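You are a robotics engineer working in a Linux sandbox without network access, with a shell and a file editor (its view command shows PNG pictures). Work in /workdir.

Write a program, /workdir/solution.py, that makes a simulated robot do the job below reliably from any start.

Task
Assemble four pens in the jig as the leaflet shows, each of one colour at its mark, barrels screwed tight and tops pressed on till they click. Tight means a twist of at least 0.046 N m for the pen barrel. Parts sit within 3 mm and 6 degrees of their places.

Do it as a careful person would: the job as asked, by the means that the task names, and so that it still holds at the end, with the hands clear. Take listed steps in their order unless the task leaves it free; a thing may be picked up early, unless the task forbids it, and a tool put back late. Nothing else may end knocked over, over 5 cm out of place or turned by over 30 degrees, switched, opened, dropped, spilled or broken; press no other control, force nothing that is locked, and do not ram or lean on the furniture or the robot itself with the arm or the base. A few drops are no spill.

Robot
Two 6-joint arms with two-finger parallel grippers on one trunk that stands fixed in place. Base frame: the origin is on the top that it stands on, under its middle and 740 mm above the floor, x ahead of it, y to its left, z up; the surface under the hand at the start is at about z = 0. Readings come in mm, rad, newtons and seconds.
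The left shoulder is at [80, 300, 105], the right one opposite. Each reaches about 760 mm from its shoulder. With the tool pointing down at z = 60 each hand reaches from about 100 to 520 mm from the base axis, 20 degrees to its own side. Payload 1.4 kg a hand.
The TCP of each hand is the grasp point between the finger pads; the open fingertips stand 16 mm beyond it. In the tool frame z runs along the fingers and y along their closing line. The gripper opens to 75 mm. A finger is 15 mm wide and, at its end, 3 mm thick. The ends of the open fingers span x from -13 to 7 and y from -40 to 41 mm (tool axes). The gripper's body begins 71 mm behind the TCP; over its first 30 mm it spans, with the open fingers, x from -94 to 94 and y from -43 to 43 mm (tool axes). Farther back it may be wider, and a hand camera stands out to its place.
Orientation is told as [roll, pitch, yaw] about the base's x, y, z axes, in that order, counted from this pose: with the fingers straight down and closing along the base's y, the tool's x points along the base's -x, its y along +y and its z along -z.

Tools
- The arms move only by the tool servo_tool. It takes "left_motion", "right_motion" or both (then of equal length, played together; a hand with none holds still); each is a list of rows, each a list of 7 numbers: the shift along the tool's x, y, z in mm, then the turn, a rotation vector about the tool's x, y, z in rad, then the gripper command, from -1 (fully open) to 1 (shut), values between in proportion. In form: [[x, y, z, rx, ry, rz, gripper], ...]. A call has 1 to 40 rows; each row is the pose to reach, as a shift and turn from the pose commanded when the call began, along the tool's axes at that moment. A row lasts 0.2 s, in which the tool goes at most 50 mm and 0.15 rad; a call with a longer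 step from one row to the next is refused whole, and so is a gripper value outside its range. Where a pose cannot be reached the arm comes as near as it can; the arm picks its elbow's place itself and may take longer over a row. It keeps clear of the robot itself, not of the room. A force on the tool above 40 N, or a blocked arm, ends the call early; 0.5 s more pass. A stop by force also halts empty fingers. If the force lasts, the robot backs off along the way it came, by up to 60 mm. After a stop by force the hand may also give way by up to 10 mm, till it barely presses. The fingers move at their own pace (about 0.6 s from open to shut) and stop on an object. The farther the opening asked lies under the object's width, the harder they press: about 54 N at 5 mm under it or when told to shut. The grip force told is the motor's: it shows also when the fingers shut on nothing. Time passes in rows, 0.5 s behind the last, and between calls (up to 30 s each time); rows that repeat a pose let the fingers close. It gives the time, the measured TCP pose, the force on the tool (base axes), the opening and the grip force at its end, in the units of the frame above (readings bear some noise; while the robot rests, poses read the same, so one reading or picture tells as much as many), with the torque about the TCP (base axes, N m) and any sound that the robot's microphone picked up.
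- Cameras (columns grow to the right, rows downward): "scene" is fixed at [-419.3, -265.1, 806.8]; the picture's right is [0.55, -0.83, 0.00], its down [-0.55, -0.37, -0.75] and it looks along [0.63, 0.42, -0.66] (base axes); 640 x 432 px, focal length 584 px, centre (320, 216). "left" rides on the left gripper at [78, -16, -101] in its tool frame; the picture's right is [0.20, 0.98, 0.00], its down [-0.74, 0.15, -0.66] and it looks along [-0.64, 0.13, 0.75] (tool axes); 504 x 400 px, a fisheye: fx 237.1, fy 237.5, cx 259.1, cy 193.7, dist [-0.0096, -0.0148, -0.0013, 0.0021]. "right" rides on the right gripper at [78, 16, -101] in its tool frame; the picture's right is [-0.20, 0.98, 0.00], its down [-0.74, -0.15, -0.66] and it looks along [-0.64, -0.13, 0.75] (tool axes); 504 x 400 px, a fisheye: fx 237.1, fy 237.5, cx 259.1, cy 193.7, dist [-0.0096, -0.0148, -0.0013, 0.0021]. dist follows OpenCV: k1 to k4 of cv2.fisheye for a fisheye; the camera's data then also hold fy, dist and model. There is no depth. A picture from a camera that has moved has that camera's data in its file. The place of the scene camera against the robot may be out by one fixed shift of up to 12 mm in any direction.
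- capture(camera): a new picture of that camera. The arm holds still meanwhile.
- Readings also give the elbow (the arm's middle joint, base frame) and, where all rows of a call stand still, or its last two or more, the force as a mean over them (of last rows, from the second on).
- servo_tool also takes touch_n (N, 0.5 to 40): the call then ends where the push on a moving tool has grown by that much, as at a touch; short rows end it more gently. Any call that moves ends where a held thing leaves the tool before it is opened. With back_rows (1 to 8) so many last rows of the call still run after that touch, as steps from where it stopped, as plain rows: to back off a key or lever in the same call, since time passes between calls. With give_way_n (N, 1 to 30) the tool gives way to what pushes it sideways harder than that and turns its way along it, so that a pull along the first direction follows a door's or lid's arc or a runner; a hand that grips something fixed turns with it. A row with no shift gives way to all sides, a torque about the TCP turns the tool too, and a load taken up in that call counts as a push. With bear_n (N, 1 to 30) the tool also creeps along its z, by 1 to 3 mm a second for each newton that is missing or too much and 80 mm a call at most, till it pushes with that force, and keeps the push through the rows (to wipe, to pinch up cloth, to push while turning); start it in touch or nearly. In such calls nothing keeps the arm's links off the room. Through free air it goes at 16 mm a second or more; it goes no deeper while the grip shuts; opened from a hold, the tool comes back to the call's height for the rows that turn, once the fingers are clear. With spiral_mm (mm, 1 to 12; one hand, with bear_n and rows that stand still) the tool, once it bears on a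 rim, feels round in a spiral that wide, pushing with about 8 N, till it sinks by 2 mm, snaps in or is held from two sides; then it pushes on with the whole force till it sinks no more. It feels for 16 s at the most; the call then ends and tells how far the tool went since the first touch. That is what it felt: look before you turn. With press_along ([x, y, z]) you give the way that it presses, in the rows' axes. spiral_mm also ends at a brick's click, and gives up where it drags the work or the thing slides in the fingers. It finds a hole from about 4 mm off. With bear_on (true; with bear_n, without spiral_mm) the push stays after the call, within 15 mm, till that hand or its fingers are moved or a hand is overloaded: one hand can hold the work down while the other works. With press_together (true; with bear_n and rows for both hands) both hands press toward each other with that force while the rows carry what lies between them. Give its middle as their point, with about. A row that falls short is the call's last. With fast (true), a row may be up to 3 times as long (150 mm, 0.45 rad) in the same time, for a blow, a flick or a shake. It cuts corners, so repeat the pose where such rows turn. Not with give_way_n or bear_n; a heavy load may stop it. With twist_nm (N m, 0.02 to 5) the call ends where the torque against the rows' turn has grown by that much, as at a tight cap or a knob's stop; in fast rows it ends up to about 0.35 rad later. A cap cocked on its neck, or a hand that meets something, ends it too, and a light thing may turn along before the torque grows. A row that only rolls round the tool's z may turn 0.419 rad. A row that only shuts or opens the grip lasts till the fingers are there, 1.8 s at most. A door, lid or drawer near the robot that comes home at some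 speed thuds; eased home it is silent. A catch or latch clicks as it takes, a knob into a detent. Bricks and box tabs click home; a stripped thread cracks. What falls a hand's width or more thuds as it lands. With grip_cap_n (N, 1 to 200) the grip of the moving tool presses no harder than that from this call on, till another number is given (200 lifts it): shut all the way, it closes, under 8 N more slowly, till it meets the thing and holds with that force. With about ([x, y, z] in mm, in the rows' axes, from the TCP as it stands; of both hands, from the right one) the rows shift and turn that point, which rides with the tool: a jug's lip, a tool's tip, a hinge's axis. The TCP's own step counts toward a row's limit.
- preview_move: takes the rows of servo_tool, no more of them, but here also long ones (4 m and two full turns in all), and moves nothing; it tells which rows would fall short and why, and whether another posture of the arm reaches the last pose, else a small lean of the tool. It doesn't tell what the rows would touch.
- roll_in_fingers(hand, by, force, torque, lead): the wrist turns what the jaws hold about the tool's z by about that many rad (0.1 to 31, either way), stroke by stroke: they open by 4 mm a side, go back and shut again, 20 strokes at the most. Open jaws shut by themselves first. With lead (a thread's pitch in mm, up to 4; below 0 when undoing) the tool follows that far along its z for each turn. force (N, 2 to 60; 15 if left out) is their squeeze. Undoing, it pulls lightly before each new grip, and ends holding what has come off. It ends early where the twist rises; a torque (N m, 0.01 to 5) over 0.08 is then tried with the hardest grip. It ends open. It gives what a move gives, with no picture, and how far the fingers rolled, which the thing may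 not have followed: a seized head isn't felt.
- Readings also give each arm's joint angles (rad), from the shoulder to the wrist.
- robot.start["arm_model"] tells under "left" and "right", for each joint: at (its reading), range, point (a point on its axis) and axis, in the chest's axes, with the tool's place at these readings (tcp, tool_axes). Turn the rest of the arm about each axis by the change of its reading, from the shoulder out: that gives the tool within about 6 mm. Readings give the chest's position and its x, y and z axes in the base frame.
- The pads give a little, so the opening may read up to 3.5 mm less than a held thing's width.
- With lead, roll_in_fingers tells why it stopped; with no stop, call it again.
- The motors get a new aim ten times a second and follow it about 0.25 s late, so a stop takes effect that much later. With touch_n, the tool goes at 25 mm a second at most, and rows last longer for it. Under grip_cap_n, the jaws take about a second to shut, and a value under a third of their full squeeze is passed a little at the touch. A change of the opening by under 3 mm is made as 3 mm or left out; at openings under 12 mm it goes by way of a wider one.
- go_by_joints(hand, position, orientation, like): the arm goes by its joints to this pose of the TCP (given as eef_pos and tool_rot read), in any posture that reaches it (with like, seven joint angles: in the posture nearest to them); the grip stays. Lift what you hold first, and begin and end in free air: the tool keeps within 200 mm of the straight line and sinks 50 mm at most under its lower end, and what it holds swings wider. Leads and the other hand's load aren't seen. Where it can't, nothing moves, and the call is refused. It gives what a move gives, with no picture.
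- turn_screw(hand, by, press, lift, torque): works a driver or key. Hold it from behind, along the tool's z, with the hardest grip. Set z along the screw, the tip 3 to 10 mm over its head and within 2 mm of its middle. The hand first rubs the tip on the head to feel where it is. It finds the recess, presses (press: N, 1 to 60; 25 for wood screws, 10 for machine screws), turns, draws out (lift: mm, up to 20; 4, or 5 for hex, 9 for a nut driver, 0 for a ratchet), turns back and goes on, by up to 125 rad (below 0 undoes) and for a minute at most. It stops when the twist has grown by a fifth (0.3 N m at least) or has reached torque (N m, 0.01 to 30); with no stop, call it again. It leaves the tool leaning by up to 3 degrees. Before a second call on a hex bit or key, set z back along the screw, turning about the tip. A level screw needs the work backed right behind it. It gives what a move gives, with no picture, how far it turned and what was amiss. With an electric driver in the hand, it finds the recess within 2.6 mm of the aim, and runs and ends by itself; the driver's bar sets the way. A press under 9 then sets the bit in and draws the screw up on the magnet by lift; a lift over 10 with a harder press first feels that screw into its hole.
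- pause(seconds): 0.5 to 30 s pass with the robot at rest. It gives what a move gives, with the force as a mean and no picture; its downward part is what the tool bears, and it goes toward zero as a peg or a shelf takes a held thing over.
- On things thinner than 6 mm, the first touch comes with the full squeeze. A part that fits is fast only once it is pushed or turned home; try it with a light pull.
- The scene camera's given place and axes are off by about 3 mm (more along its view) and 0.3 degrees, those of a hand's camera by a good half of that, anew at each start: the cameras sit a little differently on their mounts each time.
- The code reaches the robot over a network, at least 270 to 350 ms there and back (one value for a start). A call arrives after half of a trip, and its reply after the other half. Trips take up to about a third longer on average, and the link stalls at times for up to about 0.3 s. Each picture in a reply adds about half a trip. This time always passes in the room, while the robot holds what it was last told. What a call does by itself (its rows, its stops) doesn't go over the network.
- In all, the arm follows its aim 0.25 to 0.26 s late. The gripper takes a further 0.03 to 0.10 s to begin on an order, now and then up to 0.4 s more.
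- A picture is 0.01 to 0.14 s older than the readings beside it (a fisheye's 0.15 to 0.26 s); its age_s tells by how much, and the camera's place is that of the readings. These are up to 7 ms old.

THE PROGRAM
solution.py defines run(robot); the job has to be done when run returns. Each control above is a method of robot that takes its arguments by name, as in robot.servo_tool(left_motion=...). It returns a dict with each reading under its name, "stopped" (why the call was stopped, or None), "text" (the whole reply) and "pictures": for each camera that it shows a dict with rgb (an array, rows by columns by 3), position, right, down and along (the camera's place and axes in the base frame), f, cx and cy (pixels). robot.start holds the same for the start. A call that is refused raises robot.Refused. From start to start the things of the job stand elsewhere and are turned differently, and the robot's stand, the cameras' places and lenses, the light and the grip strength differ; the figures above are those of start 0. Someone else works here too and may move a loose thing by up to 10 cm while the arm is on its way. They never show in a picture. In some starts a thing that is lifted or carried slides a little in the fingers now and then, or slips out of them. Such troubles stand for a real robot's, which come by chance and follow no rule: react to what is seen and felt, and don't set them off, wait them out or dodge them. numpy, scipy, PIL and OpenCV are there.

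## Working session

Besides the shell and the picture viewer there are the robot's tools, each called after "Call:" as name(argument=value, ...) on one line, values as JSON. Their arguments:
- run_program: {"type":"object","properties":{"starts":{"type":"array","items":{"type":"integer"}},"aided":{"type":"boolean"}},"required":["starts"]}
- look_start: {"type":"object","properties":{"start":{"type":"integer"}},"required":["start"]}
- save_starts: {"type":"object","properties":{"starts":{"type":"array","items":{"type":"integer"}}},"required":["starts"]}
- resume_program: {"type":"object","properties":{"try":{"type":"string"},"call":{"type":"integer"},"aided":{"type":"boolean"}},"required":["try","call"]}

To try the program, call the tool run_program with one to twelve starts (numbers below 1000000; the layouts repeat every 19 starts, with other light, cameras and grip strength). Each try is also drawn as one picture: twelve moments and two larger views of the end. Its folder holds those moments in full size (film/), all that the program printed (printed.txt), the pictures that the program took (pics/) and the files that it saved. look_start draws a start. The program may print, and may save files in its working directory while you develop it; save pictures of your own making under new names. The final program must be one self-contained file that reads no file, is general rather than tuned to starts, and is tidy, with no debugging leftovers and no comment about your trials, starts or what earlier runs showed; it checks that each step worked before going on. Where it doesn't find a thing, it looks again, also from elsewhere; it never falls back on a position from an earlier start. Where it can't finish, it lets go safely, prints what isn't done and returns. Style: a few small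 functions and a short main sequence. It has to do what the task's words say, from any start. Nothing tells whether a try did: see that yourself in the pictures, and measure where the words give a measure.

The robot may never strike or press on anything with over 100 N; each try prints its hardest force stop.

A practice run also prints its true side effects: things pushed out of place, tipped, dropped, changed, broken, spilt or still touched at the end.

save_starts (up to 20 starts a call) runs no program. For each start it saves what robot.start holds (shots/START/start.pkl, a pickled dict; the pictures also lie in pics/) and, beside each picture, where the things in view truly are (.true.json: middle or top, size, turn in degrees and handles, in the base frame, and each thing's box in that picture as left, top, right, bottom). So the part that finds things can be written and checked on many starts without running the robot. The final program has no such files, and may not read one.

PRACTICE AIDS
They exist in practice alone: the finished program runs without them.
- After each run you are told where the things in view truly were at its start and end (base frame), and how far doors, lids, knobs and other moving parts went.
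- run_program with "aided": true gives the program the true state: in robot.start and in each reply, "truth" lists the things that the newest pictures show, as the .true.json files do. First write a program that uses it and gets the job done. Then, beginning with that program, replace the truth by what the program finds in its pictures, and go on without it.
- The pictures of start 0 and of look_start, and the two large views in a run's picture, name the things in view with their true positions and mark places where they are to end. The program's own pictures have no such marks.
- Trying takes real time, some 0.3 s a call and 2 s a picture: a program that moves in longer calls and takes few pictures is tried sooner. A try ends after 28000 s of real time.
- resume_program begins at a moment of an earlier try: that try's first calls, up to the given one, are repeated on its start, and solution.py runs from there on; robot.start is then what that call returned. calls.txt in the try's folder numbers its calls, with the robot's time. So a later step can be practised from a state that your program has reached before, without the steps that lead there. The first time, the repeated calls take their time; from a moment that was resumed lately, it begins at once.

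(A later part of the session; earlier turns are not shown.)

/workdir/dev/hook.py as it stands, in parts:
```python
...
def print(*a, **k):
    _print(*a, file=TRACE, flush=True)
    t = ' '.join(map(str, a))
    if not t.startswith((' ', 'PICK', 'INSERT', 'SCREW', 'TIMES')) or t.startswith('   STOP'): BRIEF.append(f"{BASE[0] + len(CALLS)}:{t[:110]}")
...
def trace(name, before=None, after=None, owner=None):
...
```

```bash
cd /workdir/dev && cat src/5_job.py; cat hook.py build.py ed.py dbg.py dry.py
```

```text
# ---------------------------------------------------------------- the job

# Heights on the part: pinch, nose (the end that goes in first). heading: of the hand at the rack, turned inward.
# Heights over the table: summit (of the pen so far), mouth (what the nose goes into), seat (the part's foot when in).
# symmetry: the turn after which the part fits again. slack: how far the nose may be off the mouth.
Recipe = namedtuple("Recipe", "pinch nose width squeeze heading symmetry summit mouth seat slack")
RECIPES = {
    "grip": Recipe(42, 0, 12.5, 25, 0.6, np.pi / 3, 34, 34, 4, 2.0),
    "refill": Recipe(86, 0, 4.7, 20, 0.5, 0.01, 64, 64, 18, 1.3),
    "barrel": Recipe(59, 0, 12.8, 25, 0.7, 0.01, 116, 64, 59, 0.8),
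    "top": Recipe(40, 22, 12.0, 50, 1.22, 2 * np.pi, 126, 126, 96.5, 0.7),
}
HOVER = 14  # of a part's foot over its pen, on arrival
AJAR = 36  # the fingers' opening round a part
SCREWED_SEAT = 56
TIGHT = 0.07  # N m over the wrist's own friction; the task asks for 0.046


def turned(pose, hold, heading, symmetry):
    """A part's pose, turned by whole symmetries till the hand that holds it points nearest to heading."""
    now = bearing(-(pose @ inv(hold))[:3, 0])
    return pose @ frame(turn=Z * symmetry * np.round(wrap(heading - now) / symmetry))


def on_axis(bench, colour, height):
    """An upright pose on a pen's axis, turned as the parts are to be. Only a refill's free end is a guide."""
    socket = bench.socket(colour)
    guide = [socket, *(part.pose for part in bench.pens[colour] if part.kind != "refill" or height > 90)][-1]
    return upright(apply(guide, Z * (height - guide[2, 3])), bearing(socket[:, 1]))


def carrying(bench, arm, part, height, hold=None):
    """The tool's pose that puts the held part's nose on its pen's axis at some height."""
    recipe, place = RECIPES[part.kind], on_axis(bench, part.colour, height)
    hold = arm.hold if hold is None else hold
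    return turned(place, hold, arm.heading(place), recipe.symmetry) @ frame(-Z * recipe.nose) @ inv(hold)


def plan_grasps(bench, part):
    """Arms, each with a pose on the part from which it reaches the pen too; the nearest and least leaning first."""
    recipe, start = RECIPES[part.kind], upright(part.point(0), bearing(part.pose[:, 0]))
    plans = []
    for arm, swing in itertools.product(bench.arms, (0,) if part.kind == "top" else (0, 1, -1)):
        heading = -arm.outward * recipe.heading + swing * max(recipe.symmetry, 0.5)
        for tilt in np.arange(0.1, 0.85, 0.04):
            hold = PINCH @ inv(attitude(heading * (part.kind == "top"), tilt)) @ frame(-Z * recipe.pinch)
            grasp = turned(start, hold, heading, recipe.symmetry) @ inv(hold)
            end = carrying(bench, arm, part, recipe.summit + recipe.nose + HOVER, hold)
            if min(map(arm.margin, (grasp, frame(35 * Z) @ grasp, end))) > 0.09 and bench.has_room(grasp, AJAR, part):
                far = max(norm(pose[:2, 3] - arm.pivots[0, :2]) for pose in (grasp, end))
                plans.append((tilt + 0.2 * abs(swing) + far / 500, arm, frame(-apply(start, Z * recipe.pinch)) @ grasp))
                break
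    if not plans:
        raise Trouble("it is out of reach")
    return [plan[1:] for plan in sorted(plans, key=lambda plan: plan[0])]


def approach(bench, arm, part, grasp, pinch, loose=()):
    """Brings the open fingers round a part. grasp is the tool's pose about the point to pinch."""
    def goal():
        return frame(part.point(pinch)) @ grasp

    arm.opening = AJAR
    bench.go(arm, arm.raised(goal(), goal()[2, 3] + 35))
    for _ in range(7):
        bench.look([arm], part.colour, loose)
        if bench.support[part] < 5:
            raise Trouble("it is not where it was seen")
        if (abs(apply(inv(arm.pose), goal()[:3, 3])) < (1.8, 1.4, 2.0)).all():
            return
        arm.settle(arm.line(goal(), 12))
    raise Trouble("the hand does not come to rest at it")


def check_hold(arm, part):
    if abs(arm.width - RECIPES[part.kind].width) > 2:
        arm.held = None
        raise Trouble("it is not in the fingers")


def pick(bench, part, attempt):
    """Draws a part out of its rack; returns the arm that holds it."""
    recipe, plans = RECIPES[part.kind], plan_grasps(bench, part)
    arm, grasp = plans[attempt % len(plans)]
    approach(bench, arm, part, grasp, recipe.pinch, [play_of([part], part.pose, (0.5, 0.5, 0), (0.01, 0.01, 0))])
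    arm.hold = inv(arm.pose) @ part.pose
    arm.hold[1, 3] -= apply(arm.hold, Z * recipe.pinch)[1]
    arm.grip(0, recipe.squeeze)
    check_hold(arm, part)
    arm.held = part
    arm.move(arm.line(frame(36 * Z) @ arm.aimed_pose, 6), rest=1)
    check_hold(arm, part)
    return arm


def nose(arm, part):
    return apply(arm.pose @ arm.hold, Z * RECIPES[part.kind].nose)


def line_up(bench, arm, part, mouth, slack):
    """Hovers the held part's nose just over what it goes into, at that height."""
    def miss():
        return norm((nose(arm, part) - on_axis(bench, part.colour, mouth)[:3, 3])[:2])

    for _ in range(6):
        for _ in range(4):
            arm.settle(arm.line(carrying(bench, arm, part, mouth + 6), 8))
            if miss() < slack:
                break
        check_hold(arm, part)
        bench.look([arm, bench.other(arm)], part.colour)
        if miss() < 1.25 * slack:
            return
    raise Trouble("the hand does not come to rest over its pen")


def lower(bench, arm, part, height, pace, **manner):
    """Lowers the nose along the pen's axis; returns by how much it stays too high."""
    arm.move(arm.line(carrying(bench, arm, part, height), pace), **manner)
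    check_hold(arm, part)
    return nose(arm, part)[2] - height


def enter(bench, arm, part, height):
    """Eases the nose in down to a height, jiggling it if it sticks."""
    return lower(bench, arm, part, height, 1.5) < 4.5 or lower(bench, arm, part, height, 1, shake=1, rest=16) < 4.5


def lead_in(bench, arm, part):
    """Brings a barrel down over the refill, or a top's clip down beside the barrel."""
    recipe = RECIPES[part.kind]
    if part.kind == "barrel":
        line_up(bench, arm, part, recipe.summit, 1.5)
        if not enter(bench, arm, part, recipe.summit - 10):
            raise Trouble("it does not go over the refill")
        lower(bench, arm, part, recipe.mouth + 14, 4)
    if part.kind == "top":
        aside = frame(2 * -part.pose[:3, 1] * (1, 1, 0))
        arm.settle(arm.line(aside @ carrying(bench, arm, part, recipe.mouth + recipe.nose + 6)))
        arm.move(arm.line(aside @ carrying(bench, arm, part, recipe.mouth + 8), 3))


def slide_in(bench, arm, part):
    """Slides a lined-up part down to its seat, jiggling and twisting it where it sticks."""
    recipe = RECIPES[part.kind]
    bottom = recipe.seat + recipe.nose
    if not enter(bench, arm, part, max(recipe.mouth - 10, bottom)):
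        return False
    if recipe.mouth > bottom + 24:
        lower(bench, arm, part, bottom + 14, 4)
    left = lower(bench, arm, part, bottom - 4, 1.5, shake=0.6, rest=6) - 4
    for angle in (0, 0.1, -0.1, 0.25, -0.25, 0.5, -0.5) if part.kind == "grip" else (0,):
        if left < 3:
            break
        pose = carrying(bench, arm, part, bottom - 4) @ arm.hold @ frame(turn=Z * angle) @ inv(arm.hold)
        arm.move(arm.line(pose, swing=0.03), shake=1, rest=10)
        left = nose(arm, part)[2] - bottom
    return left < 4.5


def click(arm):
    """Presses a top harder and harder till it is heard to snap in."""
    posture = arm.joints
    for force in (14, 22, 28, 34, 38):
        arm.press(posture, force)
        if "snap" in arm.heard:
            break
    arm.press(posture, 0)
    return "snap" in arm.heard


def is_home(bench, arm, part):
    if part.kind == "top":
        return click(arm)
    bench.look([arm, bench.other(arm)], part.colour)
    return norm(part.point(0) - on_axis(bench, part.colour, RECIPES[part.kind].seat)[:3, 3]) < 3


def insert(bench, arm, part):
    recipe = RECIPES[part.kind]
    arm.heard = ""
    bench.go(arm, carrying(bench, arm, part, recipe.summit + recipe.nose + HOVER))
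    check_hold(arm, part)
    bench.stand_by(bench.other(arm), on_axis(bench, part.colour, recipe.summit))
    bench.look([arm, bench.other(arm)], part.colour)
    lead_in(bench, arm, part)
    for _ in range(4):
        line_up(bench, arm, part, recipe.mouth, recipe.slack)
        if slide_in(bench, arm, part) and is_home(bench, arm, part):
            break
        lower(bench, arm, part, recipe.mouth + 7, 3)
    else:
        raise Trouble("it does not go in")
    arm.grip(AJAR)
    arm.held = None
    bench.seat(part, recipe.seat)
    arm.move(arm.line(frame(30 * Z) @ arm.aimed_pose, 8), rest=1)


def back_off(bench, part):
    """After trouble, draws a held part straight out of its pen."""
    recipe = RECIPES[part.kind]
    for arm in bench.arms:
        if arm.held is part:
            check_hold(arm, part)
            if norm((arm.pose @ arm.hold - bench.socket(part.colour))[:2, 3]) < 15:
                lower(bench, arm, part, recipe.summit + recipe.nose + HOVER, 5)


def add(bench, part):
    """Puts a part into its pen, trying again where a step fails."""
    for attempt in range(3):
        try:
            holder = next((arm for arm in bench.arms if arm.held is part), None)
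            return insert(bench, holder or pick(bench, part, attempt), part)
        except Trouble as trouble:
            print(f"{part}: {trouble}")
            back_off(bench, part)
    raise Trouble("it would not go in")


def screw(bench, barrel):
    """Turns a barrel down in strokes, till the fingers slip on it at more than the twist that is asked."""
    socket = bench.socket(barrel.colour)

    def grasp(roll, height):
        return frame(apply(socket, Z * height)) @ attitude(arm.heading(socket) + roll, tilt) @ inv(PINCH)

    for tilt, arm in itertools.product(np.arange(0, 0.4, 0.04), bench.by_distance(socket)):
        if arm.margin(grasp(0, 109)) > 0.07:
            break
    approach(bench, arm, barrel, attitude(arm.heading(socket), tilt) @ inv(PINCH), 50)
    frictions, tight = [], 0
    for stroke in range(16):
        frictions.append(arm.roll(grasp(1.45, 109), 0.26, 32))
        twist = arm.roll(grasp(-1.45, 106), 0.2, 0, np.clip(4 * stroke + 2, 28, 42))
        tight = tight + 1 if twist - np.median(frictions) > TIGHT else 0
        if stroke >= 7 and tight >= 2:
            break
    arm.roll(grasp(0, 109), 0.26, AJAR)
    bench.look([arm], barrel.colour, [play_of([barrel], barrel.pose, (0, 0, 3), ())])
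    bench.seat(barrel, SCREWED_SEAT)
    if tight < 2:
        raise Trouble("it does not get tight")


def run(robot):
    bench = Bench(robot)
    bench.survey()
    left = {}
    for step, kind in (add, "grip"), (add, "refill"), (add, "barrel"), (screw, "barrel"), (add, "top"):
        rack = bench.rows[kind][0].pose
        for colour in sorted(COLOURS, key=lambda colour: -norm((bench.socket(colour) - rack)[:2, 3])):
            if colour not in left:
                try:
                    step(bench, bench.part(kind, colour))
                except Trouble as trouble:
                    left[colour] = f"{kind}: {trouble}"
                    for arm in bench.arms:
                        if arm.held:
                            raise
    for arm in bench.arms:
        arm.opening = OPEN
        arm.travel(frame((240, 260 * arm.outward, 190)) @ attitude(0, 0.3), bench.clearance(arm))
    print(left)
import sys, pickle, copy, time, glob
np.set_printoptions(suppress=True, linewidth=200, precision=2)
LOG = []
_print = print
TRACE = open('trace.txt', 'w')
BRIEF = []
def print(*a, **k):
    _print(*a, file=TRACE, flush=True)
    t = ' '.join(map(str, a))
    if not t.startswith((' ', 'PICK', 'INSERT', 'SCREW', 'TIMES')) or t.startswith('   STOP'): BRIEF.append(f"{BASE[0] + len(CALLS)}:{t[:110]}")
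CALLS = []
BASE = [0]
TIMES = {}
T0 = time.time()
def snap(bench, tag, views=None):
    views = views or bench.views
    LOG.append(dict(tag=tag, time=bench.arms[0].reply.get('time'), call=BASE[0] + len(CALLS),
        views=[dict(picture=v.picture, pose=v.pose.copy(), hand=v.hand.pose.copy(), width=v.width if hasattr(v,'width') else 75, side=v.arm.side, joints=v.joints, truth=getattr(v,'truth',None)) for v in views],
        bodies=[(k, b.kind, b.colour, b.pose.copy()) for k, row in bench.rows.items() for b in row],
        pens={c: [p.kind for p in pen] for c, pen in bench.pens.items()}, wobbles={c: [(f.twists, f.amount.copy()) for f in fs] for c, fs in bench.wobbles.items()},
        arms=[dict({k: copy.deepcopy(v) for k, v in vars(a).items() if k not in ('robot', 'held', 'reply')}, held=str(a.held)) for a in bench.arms]))
def revive(robot, run, k):
    e = pickle.load(open(sorted(glob.glob(f'/workdir/runs/{run}*/log.pkl'))[-1], 'rb'))['log'][k]
    b = Bench.__new__(Bench); b.rows = {}; BASE[0] = e['call']
    for row, kind, c, p in e['bodies']:
        b.rows.setdefault(row, []).append(Body(kind, c, FIXTURES[row] if kind == 'fixture' else SHAPES[kind], p))
    b.pens = {c: [b.part(kind, c) for kind in pen] for c, pen in e['pens'].items()}
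    b.wobbles = {}
    for c, fs in e['wobbles'].items():
        b.wobbles[c] = [Freedom(m, f[0].T) for m, f in zip((b.pens[c], b.pens[c][-1:]), fs)]
        for w, f in zip(b.wobbles[c], fs): w.amount = f[1]
    b.arms = []
    for d in e['arms']:
        a = Arm.__new__(Arm); vars(a).update(d); a.robot = robot; a.reply = {}
        a.held = next((x for x in b.bodies if str(x) == d['held']), None); b.arms.append(a)
    return b
class Spy:
    def __init__(s, robot): s.r = robot; s.start = robot.start; s.Refused = robot.Refused; s.last = None; s.t = robot.start.get('time', 0)
    def __getattr__(s, name):
        def call(**kw):
            t = time.time()
            d = getattr(s.r, name)(**kw); s.last = d
            T = TIMES.setdefault(name, [0, 0., 0]); T[0] += 1; T[1] += time.time() - t; T[2] += len(kw.get('left_motion', kw.get('right_motion', [])))
            CALLS.append((name, kw, {k: v for k, v in d.items() if k != 'pictures'}))
            if d.get('stopped'): print('   STOP', name, d['stopped'])
            extra = [l for l in d.get('text', '').split('\n') if any(w in l.lower() for w in ('sound', 'heard', 'short', 'slip', 'left the'))]
            if extra: print('   TEXT', BASE[0] + len(CALLS), extra)
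            return d
        return call
_view = Arm.view
def view_(s):
    v = _view(s); v.width = s.width; v.truth = s.robot.last.get('truth'); return v
Arm.view = view_
_centre = Bench.centre
def centre_(s, views):
    _centre(s, views); snap(s, 'survey', views)
    for k, row in s.rows.items():
        print(' ', k, row[0].pose[:2, 3], np.degrees(bearing(row[0].pose[:, 0])).round(1), [b.colour for b in row[1:]],
              np.degrees([bearing(b.pose[:, 0]) for b in row[1:]]) % 60 if k == 'grip' else '')
    for v in views: print(' ', v.arm.side, 1000 * (v.arm.inverse(v.hand.pose, v.joints) - v.joints))
    for a in s.arms: print(' mount', (a.mount - a.nominal_mount)[:3, 3])
Bench.centre = centre_
def dump():
    print('TIMES', TIMES, 'total', time.time() - T0, 'cpu', time.process_time())
    _print('; '.join(BRIEF)[:600], '| real %.0f' % (time.time() - T0))
    pickle.dump(dict(log=LOG, calls=CALLS), open('log.pkl', 'wb'))

STATE = dict(part=None, step='')
def truth_of(bench, part):
    T = [t for v in bench.views for t in (v.truth or []) if part.kind in t['name']]
    if T:
        t = min(T, key=lambda t: norm(np.array(t['centre']) - part.point({'grip': 30, 'refill': 49, 'barrel': 35, 'top': 27}[part.kind]) + (11, -2, 0)))
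        return t['centre'], t['yaw'], t['tilt'], t['foot_top_z']
_look = Bench.look
def look_(s, arms, *a, **k):
    r = _look(s, arms, *a, **k); part = STATE['part']; snap(s, f"{STATE['step']} {part}"); arm = arms[0]
    msg = f"  look {len(LOG) - 1} call {LOG[-1]['call']} sup {s.support.get(part, 0):.0f}/{sum(s.support.values()):.0f}"
    if arm.held is part and part:
        rc = RECIPES[part.kind]; m = on_axis(s, part.colour, rc.mouth)[:3, 3]
        msg += f" miss {nose(arm, part) - m} lean {part.pose[:2, 2]} hold {apply(inv(PINCH) @ arm.hold, Z * rc.pinch)} {arm.hold[:2, 2]} pen {(m - s.socket(part.colour)[:3, 3])[:2]} foot {part.point(0)[2]:.1f}"
    elif part:
        msg += f" miss {apply(inv(arm.pose @ PINCH), part.point(RECIPES[part.kind].pinch))} foot {part.point(0)[2]:.1f} lean {part.pose[:2, 2]} off {(1000 * arm.offset).round()}"
    if part and truth_of(s, part): msg += f" TRUE {truth_of(s, part)}"
    print(msg); return r
Bench.look = look_
def trace(name, before=None, after=None, owner=None):
    f = getattr(owner, name) if owner else globals()[name]
    def g(*a, **k):
        if before: before(*a, **k)
        r = f(*a, **k)
        if after: after(r, *a, **k)
        return r
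    if owner: setattr(owner, name, g)
    else: globals()[name] = g
def begin(step):
    def f(bench, *a, **k):
        part = next((x for x in a if isinstance(x, Body)), None) or bench.pens[a[0]][2]
        STATE.update(part=part, step=step); print(f"{step.upper()} {part} call {BASE[0] + len(CALLS)} robot {CALLS[-1][2].get('time') if CALLS else 0} real {time.time() - T0:.0f}", flush=True)
    return f
for name in ('pick', 'insert', 'screw'): trace(name, begin(name))
trace('plan_grasps', after=lambda R, *a: print('  plan', [(r[0].side, int(np.degrees(np.arccos(-r[1][2, 2]))), int(np.degrees(bearing(-r[1][:3, 0])))) for r in R]))
trace('lower', after=lambda r, bench, arm, part, height, *a, **k: print(f"  lower {height} left {r:.1f} off {(nose(arm, part) - on_axis(bench, part.colour, height)[:3, 3])[:2]} F {arm.reply[arm.side + '_wrist_force']} w {arm.width}"))
trace('settle', after=lambda r, arm, *a, **k: print('    settle', (arm.pose - arm.aimed_pose)[:3, 3], 1000 * (arm.joints - arm.aim)), owner=Arm)
trace('roll', after=lambda r, arm, pose, swing, opening, *a: print('    roll', opening, a, r, (arm.pose - arm.aimed_pose)[:3, 3], (1000 * (arm.joints - arm.aim)).round(), arm.width, arm.reply[arm.side + '_gripper_force']), owner=Arm)
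trace('press', after=lambda r, arm, q, F: print('    press', F, arm.reply[arm.side + '_wrist_force'], (1000 * (arm.joints - q)).round(), arm.heard), owner=Arm)
trace('grip', after=lambda r, arm, *a: print('    grip', a, arm.width, arm.reply[arm.side + '_gripper_force']), owner=Arm)
def post_mortem(bench, part):
    r = bench.arms[0].robot
    for cam in ('scene', 'left', 'right'):
        d = r.capture(camera=cam)
        cv2.imwrite(f'trouble_{BASE[0] + len(CALLS)}_{cam}.png', d['pictures'][cam]['rgb'][..., ::-1])
        print('  truth', cam, [(t['name'], t['centre'], t['yaw'], t['tilt']) for t in d.get('truth') or [] if part.kind in t['name']])
    snap(bench, f'trouble {part}')
trace('back_off', post_mortem)
_run = run
def run(robot):
    try: _run(Spy(robot))
    except Exception as e:
        import traceback; traceback.print_exc(file=TRACE); print('CRASH', repr(e))
    finally: dump()
import sys,glob
src=''.join(open(f).read() for f in sorted(glob.glob('/workdir/dev/src/*.py')))
open('/workdir/dev/core.py','w').write(src)
extra=''.join('\n\n'+open('/workdir/dev/'+f).read() for f in sys.argv[1:])
open('/workdir/solution.py','w').write(src.rstrip('\n')+'\n'+extra)
def sub(f,a,b):
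    f='/workdir/dev/src/'+f
    s=open(f).read();assert s.count(a)==1,(f,a,s.count(a));open(f,'w').write(s.replace(a,b))
def cut(f,a,b,new):
    f='/workdir/dev/src/'+f
    s=open(f).read();i=s.index(a);j=s.index(b,i) if b else len(s);open(f,'w').write(s[:i]+new+s[j:])
from core import *
import pickle,time,glob
from sheet import sheet
np.set_printoptions(suppress=True,linewidth=200,precision=2)
class Fake:
    def __init__(s,start): s.start=start
def overlay(v,bodies,s=3,hand=True,targets=None):
    im=cv2.resize((255*(v.picture['rgb']/255.)**.75).astype('uint8'),None,fx=s,fy=s,interpolation=cv2.INTER_CUBIC)
    B=list(dict.fromkeys(list(bodies)+[v.hand]*hand))
    for b in B:
        for so in b.solids:
            V=apply(b.pose,so.points)
            P,_=silhouette(V,v.pose[:3,3],1.0)
            ok=v.visible(P,np.tile([id(b),id(so)],(len(P),1)),bodies)
            for p in (v.project(P[ok])+.5)*s-.5: cv2.circle(im,(int(round(p[0])),int(round(p[1]))),0,(255,255,0) if so.dark else (0,255,255),-1)
    return im[::-1,::-1]
def viewof(arm,pic):
    arm.robot.capture=lambda camera:{'pictures':{camera:pic}}
    return arm.view()
def loadlog(run):
    f=sorted(glob.glob(f'/workdir/runs/{run}*/log.pkl'))[-1];return pickle.load(open(f,'rb'))
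def restore(e):
    B=[Body(kind,c,FIXTURES[k] if kind=='fixture' else SHAPES[kind],p) for k,kind,c,p in e['bodies']]
    V=[View(v['picture'],v['pose'],Body('hand','black',hand_shape(v['width']),v['hand'])) for v in e['views']]
    return B,V
def show(run,ks,s=2,cols=2,crop=None,fn='/tmp/a.png',plain=False):
    L=loadlog(run)['log'] if isinstance(run,str) else run;ims=[];lab=[]
    for k in ks:
        e=L[k];B,V=restore(e)
        for v,d in zip(V,e['views']):
            im=overlay(v,[] if plain else B+([w.hand for w in V] if len(V)<3 else []),s,hand=not plain)
            if crop is not None:
                if callable(crop): c,w,h=crop(e,B,v,d)
                else: c,w,h=np.array(crop[:2]),crop[2],crop[3]
                im=cv2.getRectSubPix(np.ascontiguousarray(im),(int(w*s),int(h*s)),tuple(map(float,np.array(c)*s)))
            ims.append(im);lab.append(f"{k} {e['tag']} {d['side']}")
    sheet(ims,cols,fn,lab)
def around(name,height,w,h):
    def f(e,B,v,d):
        b=[b for b in B if str(b)==name][0];return np.array([503,399])-v.project(b.point(height)),w,h
    return f

def bench_of(e):
    b = Bench.__new__(Bench); b.rows = {}
    for row, kind, c, p in e['bodies']:
        b.rows.setdefault(row, []).append(Body(kind, c, FIXTURES[row] if kind == 'fixture' else SHAPES[kind], p.copy()))
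    b.pens = {c: [b.part(kind, c) for kind in pen] for c, pen in e['pens'].items()}
    b.wobbles = {}
    for c, fs in e['wobbles'].items():
        b.wobbles[c] = [Freedom(m, f[0].T) for m, f in zip((b.pens[c], b.pens[c][-1:]), fs)]
        for w, f in zip(b.wobbles[c], fs): w.amount = f[1].copy()
    b.arms = []
    import copy
    pics={v['side']:v['picture'] for v in e['views']}
    for d in e['arms']:
        a = Arm.__new__(Arm); vars(a).update(copy.deepcopy(d)); a.robot = Fake(None); a.reply = {}
        a.robot.capture=lambda camera:{'pictures':{camera:pics[camera]}}
        a.held = next((x for x in b.bodies if str(x) == d['held']), None); b.arms.append(a)
    b.eyes=[b.arms[v['side']=='right'] for v in e['views']]
    return b
"""Kinematic dry run: row limits, reach, rough clearances."""
import sys,pickle,collections
import core
from core import *
np.set_printoptions(suppress=True,linewidth=200,precision=1)
S=pickle.load(open('/workdir/shots/0/start.pkl','rb'))
class Dry:
    Refused=RuntimeError
    def __init__(s):
        s.start=S;s.r={k:v for k,v in S.items() if k!='pictures'};s.t=0;s.n=0;s.pics=0;s.near={}
    def servo_tool(s,**kw):
        side='left' if 'left_motion' in kw else 'right';rows=np.array(kw[side+'_motion']);arm=s.b.arms[side=='right'];k=3 if kw.get('fast') else 1
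        assert len(rows)<=40
        prev=np.eye(4);q=arm.joints
        for r in rows:
            p=frame(r[:3],r[3:6]);d=inv(prev)@p;prev=p
            assert norm(d[:3,3])<=50*k and norm(turn_of(d))<=0.15*k,(norm(d[:3,3]),norm(turn_of(d)))
            P=arm.command@p;q=arm.inverse(P,q)
            m=min((q-arm.limits[0]).min(),(arm.limits[1]-q).min())
            s.note('limit',m*1000,side)
            s.note('hands',norm((P-s.b.other(arm).pose)[:3,3]),side)
            if not getattr(s,'pressing',0): s.clear(arm,P)
        if getattr(s,'pressing',0): P=arm.pose;q=arm.joints
        s.t+=len(rows)*.2+.8;s.n+=1
        J=np.zeros(7);J[arm.used]=q
        part=s.part
        s.r.update({side+'_eef_pos':P[:3,3],side+'_tool_rot':Rotation.from_matrix((P@inv(FINGERS_DOWN))[:3,:3]).as_euler('xyz'),side+'_joint angles':J,
            side+'_grip_width':arm.opening or RECIPES[part.kind].width,side+'_ft_torque':[0,0,0.2*(arm.opening==0)],'stopped':None,'text':'heard: snap'})
        return dict(s.r)
    def note(s,k,v,w):
        if v<s.near.get(k,(1e9,))[0]: s.near[k]=(round(float(v),1),w,str(s.part))
    def clear(s,arm,P):
        pts=[np.vstack([so.points,(so.points[:,None]+so.points[None]).reshape(-1,3)/2]) for so in hand_shape(arm.opening or 12)]
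        pts=apply(P,np.vstack(pts+[[[78,0,-101],[94,20,-90],[94,-20,-90]]]))
        s.note('reachx',1000-(pts[:,0]-0.3*pts[:,2]).max()+s.dx,arm.side)
        if arm.held: pts=np.vstack([pts,apply(P@arm.hold,[[0,0,0],[0,0,20]])]) if min(norm((P@arm.hold)[:2,3]-x) for x in (s.src,s.b.socket(arm.held.colour)[:2,3]))>12 else pts
        for b in s.b.landmarks:
            if b is s.part or b.kind=='mark' or (b.colour==getattr(s.part,'colour',0) and b in s.b.pens[b.colour]): continue
            if norm((b.pose-P)[:2,3])>220: continue
            L=apply(inv(b.pose),pts)
            for so in b.solids: s.note('gap '+b.kind+(str(len(b.solids)>1) if b.kind=='fixture' else ''),(L@so.planes[:,:3].T+so.planes[:,3]).max(1).min(),(arm.side,str(P[:3,3]),str(b.pose[:3,3]),bool(arm.held)))
def survey(b):
    R.b=b;R.part=None
    for x,y,z,h in VIEWPOINTS:
        for arm in b.arms: b.go(arm,frame((x,y*arm.outward,z))@attitude(h*arm.outward,0.2))
    R.t=0
    rng=np.random.default_rng(seed)
    for kind,x,y,a in (('grip',280,205,0),('refill',280,265,0),('barrel',280,-160,0),('top',280,-230,0),('mark',201.2,20,-np.pi/2)):
        b.rows[kind]=make_row(kind,frame((x+dx+11,y+dy,0),Z*a),list(COLOURS) if kind=='mark' else list(rng.permutation(COLOURS)))
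    for g in b.rows['grip'][1:]: g.pose=g.pose@frame(turn=Z*rng.uniform(0,1.05))
def look(b,arms,*a,**k):
    R.pics+=len(arms);b.support=collections.defaultdict(lambda:50);b.views=[]
    for arm in arms:
        if arm.held: arm.held.pose=arm.pose@arm.hold
    return True
Bench.survey=survey;Bench.look=look
def wrapf(name,f):
    g=getattr(core,name)
    def h(*a,**k): f(*a,**k);return g(*a,**k)
    setattr(core,name,h)
def setp(b,p,*a): R.part=p;R.src=p.pose[:2,3].copy()
wrapf('pick',setp);wrapf('screw',setp)
_p=Arm.press
def press(a,*x): R.pressing=1;_p(a,*x);R.pressing=0
Arm.press=press
_l=core.lower
def lower(b,arm,part,h,*a,**k): return _l(b,arm,part,max(h,RECIPES[part.kind].seat+RECIPES[part.kind].nose),*a,**k)
core.lower=lower
_g=core.plan_grasps
def pg(b,p):
    A=_g(b,p);r=A[0];R.plans.append(f"{r[0].side[0]}{np.degrees(np.arccos(-r[1][2,2])):.0f}/{np.degrees(bearing(-r[1][:3,0])):.0f}");return A
core.plan_grasps=pg
L=((0,0),(50,-50),(-50,0),(50,100),(50,0),(0,50))
for seed in map(int,sys.argv[1:]):
    dx,dy=L[seed%6];R=Dry();R.dx=dx;R.plans=[]
    try: core.run(R)
    except Exception as e:
        import traceback;traceback.print_exc()
    print((dx,dy),'time',round(R.t),'calls',R.n,'pics',R.pics,' '.join(R.plans));print('   ',R.near,flush=True)
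```

```bash
cd /workdir && ls runs | tail -30 && ls runs/015_start2 && grep -n "barrel" runs/015_start2/trace.txt | head -10 && sed -n '/INSERT.*barrel/,/PICK/p' runs/015_start2/trace.txt | head -120 | cut -c1-260
```

```text
002_start17
003_start0
004_start0
005_start0
005_start1
006_start0
007_start0
008_start0
009_start0
010_start0
011_start0
012_start0
013_start1
013_start2
013_start3
013_start6
014_start0
015_start1
015_start10
015_start12
015_start13
015_start2
015_start3
015_start4
015_start5
015_start6
015_start7
calls.txt
film
film.png
log.pkl
pics
printed.txt
solution.py
trace.txt
4:  barrel [ 337.44 -211.68] -0.5 ['black', 'red', 'green', 'blue'] 
148:PICK blue barrel call 231 robot 606.2 real 686
154:INSERT blue barrel call 238 robot 626.8 real 704
176:PICK red barrel call 272 robot 721.4 real 813
182:INSERT red barrel call 280 robot 745.2 real 832
195:PICK green barrel call 302 robot 800.3 real 900
201:INSERT green barrel call 310 robot 823.4 real 918
214:PICK black barrel call 332 robot 875.6 real 973
220:INSERT black barrel call 340 robot 898.7 real 991
234:SCREW blue barrel call 364 robot 952.9 real 1051
INSERT blue barrel call 238 robot 626.8 real 704
  look 48 call 246 sup 91/1020 miss [-3.07 -3.44 59.27] lean [0.01 0.02] hold [-0.18  0.11 -1.71] [-0.32  0.  ] pen [0.36 0.21] foot 123.3 TRUE ([278.0, 53.0, 157.0], -73.0, 2, [121.0, 192.0])
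    settle [ 1.43  0.07 -2.97] [-2.95 12.86 -8.93  6.28 -0.67 -0.65]
  look 49 call 249 sup 114/1081 miss [ 3.07  0.66 55.27] lean [0. 0.] hold [-0.09  0.14 -1.94] [-0.32  0.  ] pen [ 0.82 -0.42] foot 119.3 TRUE ([284.0, 55.0, 153.0], -74.0, 1, [117.0, 188.0])
  lower 106 left -3.1 off [ 0.02 -0.18] F [2.8, 5.1, 2.1] w 12.6
  lower 78 left -2.8 off [ 0.52 -0.82] F [3.4, 5.4, 2.3] w 12.6
    settle [ 0.46 -1.24 -1.84] [-3.54 -0.99  8.36 -4.1  -2.88 -1.5 ]
    settle [ 0.16 -0.34  0.85] [-0.96 -0.06 -3.35  3.7  -0.7  -0.95]
  look 50 call 255 sup 118/967 miss [ 1.15 -0.45  4.47] lean [ 0. -0.] hold [ 0.46  0.18 -0.68] [-0.31  0.01] pen [ 0.38 -0.81] foot 68.5 TRUE ([281.0, 54.0, 102.0], -76.0, 0, [67.0, 137.0])
    settle [ 0.41 -0.65  0.25] [-1.3  -0.21 -0.81  1.98  0.79 -0.59]
    settle [ 0.21 -0.45 -0.25] [-0.67 -0.28  1.29 -0.06  0.36 -1.9 ]
  look 51 call 259 sup 118/971 miss [-0.19 -0.21  5.66] lean [-0. -0.] hold [ 0.55  0.25 -0.59] [-0.31  0.01] pen [ 0.65 -1.02] foot 69.6 TRUE ([280.0, 54.0, 104.0], -75.0, 1, [69.0, 139.0])
  lower 59 left 5.5 off [0.46 0.58] F [0.5, 1.6, 1.0] w 12.6
  lower 59 left 5.3 off [0.34 1.56] F [0.2, 1.3, 1.3] w 12.6
  lower 71 left 3.9 off [0.14 0.9 ] F [-1.2, -1.8, 0.0] w 12.6
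    settle [ 0.01 -0.68 -0.14] [-1.98 -0.51  1.05  1.38 -2.77 -0.31]
    settle [0.02 0.02 1.35] [ 0.52 -1.31 -3.23  2.45  1.37  0.17]
  look 52 call 266 sup 115/958 miss [ 0.13 -0.31  7.39] lean [-0. -0.] hold [ 0.71  0.32 -0.67] [-0.31  0.01] pen [ 0.74 -0.89] foot 71.4 TRUE ([281.0, 54.0, 105.0], -75.0, 1, [70.0, 140.0])
  lower 59 left 1.5 off [0.15 0.08] F [-2.6, -3.4, -2.6] w 12.6
  lower 55 left 5.1 off [-0.49 -0.02] F [-2.0, -2.3, -1.4] w 12.6
  look 53 call 270 sup 115/938 miss [-0.    0.24 -4.32] lean [-0.   -0.02] hold [ 0.83  0.19 -0.34] [-0.31  0.01] pen [ 0.97 -1.27] foot 59.7 TRUE ([280.0, 54.0, 94.0], -75.0, 0, [59.0, 129.0])
    grip (36,) 35.7 0.1
PICK red barrel call 272 robot 721.4 real 813
INSERT red barrel call 280 robot 745.2 real 832
  look 56 call 286 sup 112/1392 miss [-3.83 -0.79 66.35] lean [0. 0.] hold [ 1.39 -0.15 -1.28] [-0.26  0.  ] pen [0.46 0.09] foot 130.3 TRUE ([277.0, -1.0, 165.0], -78.0, 0, [129.0, 200.0])
    settle [-0.93  0.28  0.26] [ 2.86 -0.6  -0.28  1.42  1.02 -0.01]
  look 57 call 289 sup 122/1375 miss [ 1.65  0.37 58.03] lean [-0. -0.] hold [ 1.63 -0.15 -1.63] [-0.26 -0.  ] pen [0.3  0.36] foot 122.0 TRUE ([282.0, 0.0, 156.0], -78.0, 0, [121.0, 191.0])
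  lower 106 left -2.9 off [0.42 0.4 ] F [3.9, 4.4, 2.2] w 12.6
  lower 78 left -2.2 off [0.45 0.3 ] F [4.6, 5.5, 2.6] w 12.6
    settle [0.89 0.73 0.25] [-0.9   1.23 -2.38 -2.32 -0.69 -0.9 ]
    settle [ 0.57 -0.36 -1.16] [-2.44  3.39 -0.18  0.34 -1.57 -0.46]
  look 58 call 295 sup 131/1273 miss [0.54 0.54 4.36] lean [-0. -0.] hold [ 1.88  0.04 -1.89] [-0.25  0.  ] pen [ 0.11 -0.1 ] foot 68.4 TRUE ([280.0, -1.0, 103.0], -78.0, 0, [68.0, 138.0])
  lower 59 left 4.5 off [0.13 0.5 ] F [1.4, 1.7, 2.7] w 12.6
  lower 55 left 8.1 off [0.49 0.93] F [-1.5, -1.7, 1.6] w 12.6
  look 59 call 300 sup 127/1260 miss [-0.03  0.38 -4.14] lean [-0.01 -0.01] hold [ 1.85  0.08 -1.83] [-0.25  0.  ] pen [ 0.34 -0.34] foot 59.9 TRUE ([280.0, -1.0, 94.0], -78.0, 1, [59.0, 129.0])
    grip (36,) 35.7 0.1
PICK green barrel call 302 robot 800.3 real 900
INSERT green barrel call 310 robot 823.4 real 918
  look 62 call 317 sup 124/1568 miss [-2.46 -2.49 66.37] lean [-0.01  0.01] hold [ 0.55  0.02 -1.88] [-0.22  0.01] pen [-0.25  0.71] foot 130.4 TRUE ([277.0, -59.0, 165.0], -83.0, 0, [130.0, 200.0])
    settle [0.02 0.43 0.93] [ 0.88  1.55 -5.73  3.27  0.11  0.27]
  look 63 call 320 sup 126/1539 miss [-0.63  2.33 58.76] lean [-0.  0.] hold [ 0.64  0.08 -2.02] [-0.22  0.01] pen [-0.38  0.59] foot 122.8 TRUE ([279.0, -55.0, 157.0], -82.0, 0, [122.0, 192.0])
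  lower 106 left -1.6 off [-0.53 -0.46] F [-0.8, -0.5, -1.5] w 12.6
  lower 78 left -1.4 off [-0.56  0.24] F [-0.7, -0.4, -1.2] w 12.6
    settle [-0.25  0.65  0.64] [ 2.24 -0.67 -1.65  0.22  0.91  0.86]
    settle [-0.36 -0.24 -1.17] [ 0.57 -0.08  4.67 -2.68  1.42  3.13]
  look 64 call 326 sup 117/1424 miss [-0.15  0.12  3.93] lean [ 0. -0.] hold [ 0.45  0.01 -1.85] [-0.21  0.  ] pen [0.22 0.1 ] foot 67.9 TRUE ([280.0, -58.0, 103.0], -83.0, 0, [68.0, 138.0])
  lower 59 left 0.2 off [-0.3   0.31] F [0.6, -0.3, -0.1] w 12.6
  lower 55 left 4.0 off [-0.1  -0.36] F [-1.8, -1.7, -0.2] w 12.6
  look 65 call 330 sup 112/1405 miss [ 0.37  0.05 -4.3 ] lean [-0.02 -0.02] hold [ 0.77  0.09 -2.47] [-0.2   0.01] pen [ 0.05 -0.13] foot 59.7 TRUE ([280.0, -58.0, 94.0], -83.0, 1, [59.0, 129.0])
    grip (36,) 35.7 0.0
PICK black barrel call 332 robot 875.6 real 973
INSERT black barrel call 340 robot 898.7 real 991
  look 68 call 347 sup 133/1628 miss [-2.94 -2.03 65.14] lean [0.   0.01] hold [ 0.44 -0.01 -0.85] [-0.22  0.  ] pen [0.62 0.47] foot 129.1 TRUE ([278.0, -115.0, 164.0], -91.0, 0, [128.0, 199.0])
    settle [ 0.56 -0.86  1.31] [-3.94 -2.63 -2.36  1.28 -1.76 -3.65]
  look 69 call 350 sup 126/1601 miss [ 1.15  0.19 59.1 ] lean [-0. -0.] hold [ 0.51 -0.   -0.89] [-0.22  0.  ] pen [0.53 0.36] foot 123.1 TRUE ([282.0, -113.0, 158.0], -92.0, 0, [123.0, 193.0])
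  lower 106 left -1.0 off [ 0.44 -0.37] F [2.4, 0.7, -0.4] w 12.6
  lower 78 left -0.5 off [0.67 1.12] F [1.6, -0.1, 0.5] w 12.6
    settle [ 0.11 -0.03  0.21] [-0.48 -2.45  1.84 -2.34 -0.48 -0.8 ]
  look 70 call 355 sup 126/1508 miss [1.38 0.27 5.9 ] lean [-0. -0.] hold [ 0.41 -0.05 -0.78] [-0.22  0.  ] pen [ 0.35 -0.09] foot 69.9 TRUE ([282.0, -114.0, 105.0], -91.0, 0, [70.0, 140.0])
    settle [ 0.15  0.1  -0.62] [-0.33  0.43  2.02 -2.59 -0.97 -1.82]
  look 71 call 358 sup 128/1521 miss [0.06 0.59 5.28] lean [ 0. -0.] hold [ 0.46 -0.03 -0.83] [-0.22  0.  ] pen [ 0.14 -0.08] foot 69.3 TRUE ([280.0, -114.0, 104.0], -92.0, 0, [69.0, 139.0])
  lower 59 left 0.2 off [-0.32  0.29] F [1.1, 1.7, 1.4] w 12.6
  lower 55 left 4.0 off [-0.27 -0.17] F [-3.1, -1.8, 0.1] w 12.6
  look 72 call 362 sup 124/1514 miss [-0.13 -0.2  -4.44] lean [-0.01 -0.01] hold [ 0.47 -0.07 -0.97] [-0.22  0.  ] pen [-0.05  0.07] foot 59.6 TRUE ([279.0, -115.0, 94.0], -92.0, 1, [59.0, 129.0])
    grip (36,) 35.7 0.1
SCREW blue barrel call 364 robot 952.9 real 1051
  look 73 call 370 sup 90/745 miss [ 1.76 -1.28 24.79] foot 59.0 lean [0. 0.] off [  5.  -3.   4. -41.  22.  40.] TRUE ([280.0, 54.0, 94.0], -75.0, 0, [59.0, 129.0])
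    settle [0.61 0.33 2.41] [ 0.19 -4.27 -4.41  3.23  4.2  -0.75]
  look 74 call 372 sup 92/657 miss [ 1.5  -0.82 -7.26] foot 59.0 lean [0.   0.01] off [  3.  -2.   5. -45.  20.  39.] TRUE ([280.0, 54.0, 94.0], -75.0, 0, [59.0, 129.0])
    roll 32 () 0.01 [-0.76  0.34 -2.63] [ 2.  3.  6. -0.  3. 18.] 31.6 0.0
    roll 0 (np.int64(28),) 0.06 [ 1.55 -0.53  0.21] [ -1.   3.  -4.   1.   2. -13.] 12.9 29.6
    roll 32 () 0.05 [-0.86  0.43 -2.23] [ 2.  3.  5.  1.  3. 17.] 32.0 0.0
    roll 0 (np.int64(28),) 0.03 [ 1.36 -0.02  0.84] [ -2.  -3.   1.  -2.   2. -14.] 12.6 25.1
    roll 32 () 0.07 [-1.17 -0.28 -2.94] [ 3.  4.  6. -1.  2. 18.] 32.6 0.0
    roll 0 (np.int64(28),) 0.04 [ 1.55 -0.03  0.12] [ -1.   1.  -1.   0.   4. -14.] 12.6 29.8
    roll 32 () 0.05 [-1.18 -1.32 -1.62] [ 7.  7. -2.  6.  5. 22.] 32.6 0.1
    roll 0 (np.int64(28),) 0.01 [1.75 0.07 1.14] [ -2.  -2.  -2.  -1.   5. -11.] 12.9 29.2
    roll 32 () 0.01 [-0.25  0.43 -2.24] [ 2.  6.  1.  4.  5. 17.] 32.0 0.1
    roll 0 (np.int64(28),) 0.02 [ 1.06 -0.73  0.84] [ -2.  -2.  -1.  -2.  -2. -13.] 12.9 24.1
    roll 32 () 0.05 [-0.77 -0.87 -1.05] [ 2.  7. -4.  7. -2. 16.] 32.0 0.0
    roll 0 (np.int64(28),) 0.01 [1.96 0.18 1.91] [ -3.   2.  -9.   7.   4. -13.] 12.6 24.6
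    roll 32 () 0.07 [-0.65  0.95 -1.86] [ 1.  5.  1.  7.  5. 20.] 31.6 0.1
    roll 0 (np.int64(28),) 0.14 [1.45 0.47 3.05] [-3. -6. -5.  3.  2. -3.] 12.6 24.4
    roll 32 () 0.02 [-1.47  0.02 -2.14] [ 3.  3.  5.  2.  2. 16.] 31.6 0.1
    roll 0 (np.int64(30),) 0.14 [1.56 0.27 3.13] [-4. -3. -9.  6.  0. -1.] 12.6 29.5
    roll 36 () 0.05 [ 0.99 -0.97  3.83] [ -3. -12.  -1.  -5.  -1.  18.] 35.7 0.0
  look 75 call 390 sup 88/659 miss [ 3.29  1.6  -3.21] foot 58.1 lean [-0.02  0.01] off [  9.  -1.  -1. -39.  23.  41.] TRUE ([280.0, 54.0, 91.0], -74.0, 0, [56.0, 126.0])
SCREW red barrel call 390 robot None real 1143
  look 76 call 395 sup 86/569 miss [ 3.3  -1.99 27.1 ] foot 59.0 lean [-0.  0.] off [-15.   2.  -1.  -9. -10.   7.] TRUE ([280.0, -2.0, 94.0], -78.0, 0, [59.0, 129.0])
    settle [ 0.86  0.55 -1.15] [-0.82  6.93 -5.84  1.51 -0.21 -1.72]
  look 77 call 397 sup 77/553 miss [  0.88   1.84 -10.66] foot 59.0 lean [-0.  0.] off [-18.   3.  -2. -10.  -8.   8.] TRUE ([280.0, -2.0, 94.0], -78.0, 0, [59.0, 129.0])
    settle [-0.06  0.78 -0.21] [ 2.16  5.01 -6.66  3.67  1.95  0.88]
  look 78 call 399 sup 78/553 miss [ 0.05 -0.28 -9.14] foot 59.0 lean [0. 0.] off [-19.   3.  -2. -10.  -9.   7.] TRUE ([280.0, -2.0, 94.0], -78.0, 0, [59.0, 129.0])
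    roll 32 () 0.03 [ 0.58 -2.19 -1.64] [ -1.   6.  -0.   9.   8. -14.] 31.6 0.0
    roll 0 (np.int64(28),) 0.02 [-1.51  1.16 -0.96] [ 4.  1.  2.  1. -1. 17.] 12.9 28.9
    roll 32 () 0.07 [ 1.37 -3.2  -1.43] [ -4.   1.   5.   6.   6. -20.] 32.0 0.1
    roll 0 (np.int64(28),) 0.04 [-1.8   0.87 -0.24] [ 1. -3.  6. -2. -8. 11.] 12.6 29.2
    roll 32 () 0.05 [ 1.08 -2.59 -1.84] [ -3.   5.   1.   8.   6. -17.] 31.6 0.2
    roll 0 (np.int64(28),) 0.06 [-1.4   0.96 -0.35] [ 1.  1.  2.  1. -7. 11.] 12.9 28.5
    roll 32 () 0.06 [ 0.67 -2.89 -2.03] [ -3.   3.   5.   6.   6. -18.] 32.0 0.1
    roll 0 (np.int64(28),) 0.0 [-1.41  1.06 -0.66] [ 3.  2.  1.  2. -2. 14.] 12.9 29.1
    roll 32 () 0.07 [ 0.97 -3.59 -1.83] [ -5.   0.   8.   6.   4. -23.] 32.0 0.1
    roll 0 (np.int64(28),) 0.02 [-1.4   1.26 -0.46] [ 2.  2. -0.  3. -7. 14.] 12.6 28.9
    roll 32 () 0.07 [ 0.86 -3.39 -1.53] [ -3.  -2.  10.   4.   7. -19.] 31.6 0.1
    roll 0 (np.int64(28),) 0.02 [-1.91  0.87 -0.15] [ 3. -3.  6. -1. -5. 15.] 12.6 23.8
    roll 32 () 0.02 [ 1.89 -2.31 -0.73] [ -4.   3.   0.   7.   7. -20.] 31.6 0.1
    roll 0 (np.int64(28),) 0.1 [-1.72 -0.03  3.56] [ 1. -7. -4.  8. -4. -1.] 12.6 27.5
    roll 32 () 0.02 [ 0.96 -3.49 -1.13] [ -4.  -1.   7.   7.   6. -20.] 31.6 0.0
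    roll 0 (np.int64(30),) 0.05 [-6.09  2.85  1.66] [  9.  -2.  -1.   7. -18.  -2.] 12.6 27.8
    roll 32 () 0.04 [ 0.87 -2.79 -1.53] [ -2.   1.   6.   5.   8. -16.] 32.6 0.0
    roll 0 (np.int64(34),) 0.15 [-0.93 -0.34  3.75] [ 1. -4. -9. 11. -0. -1.] 12.6 30.2
    roll 32 () 0.02 [ 0.57 -3.08 -0.93] [ -2.   1.   4.   9.   6. -20.] 31.6 0.0
    roll 0 (np.int64(38),) 0.15 [-0.93 -0.44  1.85] [ 3. -7.  2.  1.  4.  1.] 12.6 34.2
    roll 36 () 0.01 [-0.42 -0.59  5.42] [  4. -18.   5.  -2.   4. -19.] 35.7 0.0
  look 79 call 421 sup 80/553 miss [ 0.37  0.98 -1.97] foot 57.8 lean [-0.01 -0.01] off [-21.   2.  -1. -10.  -8.   5.] TRUE ([280.0, -2.0, 91.0], -77.0, 0, [56.0, 126.0])
SCREW green barrel call 421 robot None real 1263
  look 80 call 425 sup 79/650 miss [ 1.53  0.23 29.76] foot 59.0 lean [-0.01 -0.01] off [-15.  -1.   1. -15.  -8.   8.] TRUE ([280.0, -58.0, 94.0], -83.0, 1, [59.0, 129.0])
    settle [-0.41 -1.25  1.32] [-0.95 -5.74  2.65  2.1   0.97 -2.08]
  look 81 call 427 sup 75/570 miss [-0.84  1.53 -8.08] foot 59.0 lean [-0.01 -0.01] off [-19.  -3.   5. -18. -11.   7.] TRUE ([280.0, -58.0, 94.0], -83.0, 1, [59.0, 129.0])
    settle [-1.22 -0.02  0.8 ] [ 2.58 -2.22  0.15  3.29  0.56  2.48]
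```

View /workdir/start0/pics/000_scene.png

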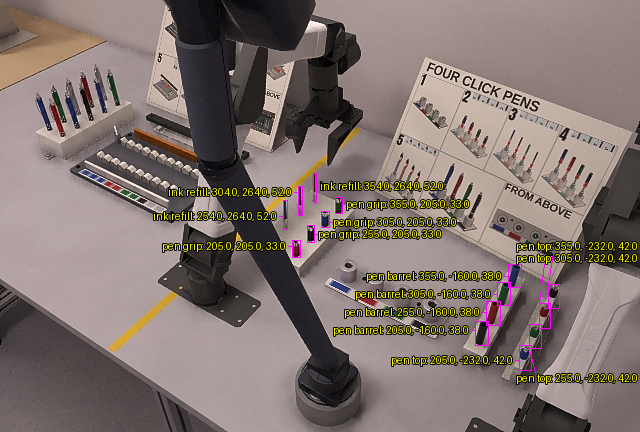

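```bash
cd /workdir && cat > /tmp/sc.py <<'E'
import re,glob
for f in sorted(glob.glob('runs/015*/trace.txt')):
    cur=None
    out=[]
    for l in open(f):
        if l.startswith('SCREW'): cur=[l.split()[1],[],[]];out.append(cur)
        m=re.match(r'\s+roll (\d+) \(.*?\) ([\d.]+) \[.*?\] \[(.*?)\]',l)
        if m and cur:
            j=float(m[3].split()[-1])
            if m[1]=='0': cur[1].append(int(j));cur[2].append(int(100*float(m[2])))
    for c in out: print(f.split('/')[1][4:],c[0],c[1],'|',c[2])
E
python3 /tmp/sc.py
```

```text
start1 blue [] | []
start1 red [] | []
start1 green [13, 14, 13, 13, 15, 15, 5, 5, 4, -1, -1, 3, -4, 1, -1, -1] | [6, 2, 5, 3, 1, 2, 1, 0, 9, 11, 12, 10, 10, 8, 14, 10]
start1 black [15, 15, 18, 16, 16, 13, 1, 8, 2, 3] | [7, 3, 3, 2, 2, 0, 3, 6, 15, 17]
start10 blue [-13, -15, -15, -13, -15, -10, -7, -6, -6, 0, -2, 2] | [3, 1, 1, 0, 0, 7, 7, 9, 6, 10, 14, 17]
start10 red [-14, -11, -15, -15, -13, -17, -5, -5, -7, -2, 2, -1, 2, 2, 3, 2] | [1, 3, 1, 2, 4, 3, 7, 4, 9, 5, 14, 10, 11, 11, 13, 9]
start10 black [10, 12, 10, 12, 13, 14, 5, -5, -2, 2, -7] | [2, 3, 1, 3, 4, 4, 12, 9, 8, 13, 14]
start2 blue [-13, -14, -14, -11, -13, -13, -3, -1] | [6, 3, 4, 1, 2, 1, 14, 14]
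start2 red [17, 11, 11, 14, 14, 15, -1, -2, -1, 1] | [2, 4, 6, 0, 2, 2, 10, 5, 15, 15]
start2 green [11, 14, 11, 10, 13, 10, 0, 1, 0, -5] | [6, 3, 1, 0, 6, 2, 12, 9, 12, 12]
start2 black [11, 14, 12, 9, 10, 13, 0, 1, -2, -6, -5, -3] | [3, 1, 3, 2, 3, 2, 6, 7, 9, 10, 16, 16]
start3 blue [-13, -14, -17, -16, -16, -16, -5, -2, -2, -3, 4] | [3, 2, 6, 3, 2, 5, 6, 10, 8, 13, 18]
start3 red [-17, -16, -18, -15, -14, -14, -1, 0, -3, 0, 1, 1] | [5, 1, 2, 0, 1, 4, 4, 11, 7, 11, 12, 12]
start3 black [15, 14, 13, 11, 15, 14, 4, 2, 4, 4, -3, -4] | [6, 2, 1, 1, 2, 3, 8, 7, 8, 9, 14, 16]
start4 blue [-12, -11, -15, -12, -13, -12, 0, 3, 0, 6] | [0, 2, 0, 3, 3, 1, 10, 8, 16, 13]
start4 red [-11, -12, -14, -11, -11, -13, -2, 5, 4] | [1, 8, 1, 2, 0, 4, 10, 13, 15]
start4 green [15, 13, 13, 14, 12, 13, 3, 5, 3, 0, 1, 1, -1, 0, 0, 1] | [3, 6, 3, 5, 5, 3, 10, 5, 6, 9, 7, 10, 9, 4, 9, 15]
start4 black [13, 12, 13, 16, 15, 16, 4, 4, -1, 3, -1, 1, 2, 1, 3, 2] | [0, 0, 4, 3, 1, 2, 8, 4, 9, 12, 7, 9, 6, 13, 13, 9]
start6 blue [-15, -14, -11, -14, -15, -11, -5, -5, -6, -4, -2, -4] | [5, 4, 2, 6, 3, 1, 8, 10, 2, 10, 13, 12]
start6 red [-14, -15, -15, -12, -15, -14, -8, -7, -1, -5, -5, -1, -4, -4, -5, -2] | [0, 3, 0, 2, 0, 2, 2, 4, 9, 8, 8, 5, 7, 7, 8, 13]
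start6 green [-15, -14, -12, -15, -14, -15, -3, -1, 0, -2, -2, 0, 1, -2] | [4, 2, 4, 2, 4, 5, 12, 12, 10, 11, 8, 11, 13, 12]
start6 black [-17, -14, -13, -14, -13, -16, -4, 1] | [2, 0, 0, 3, 0, 1, 12, 15]
```

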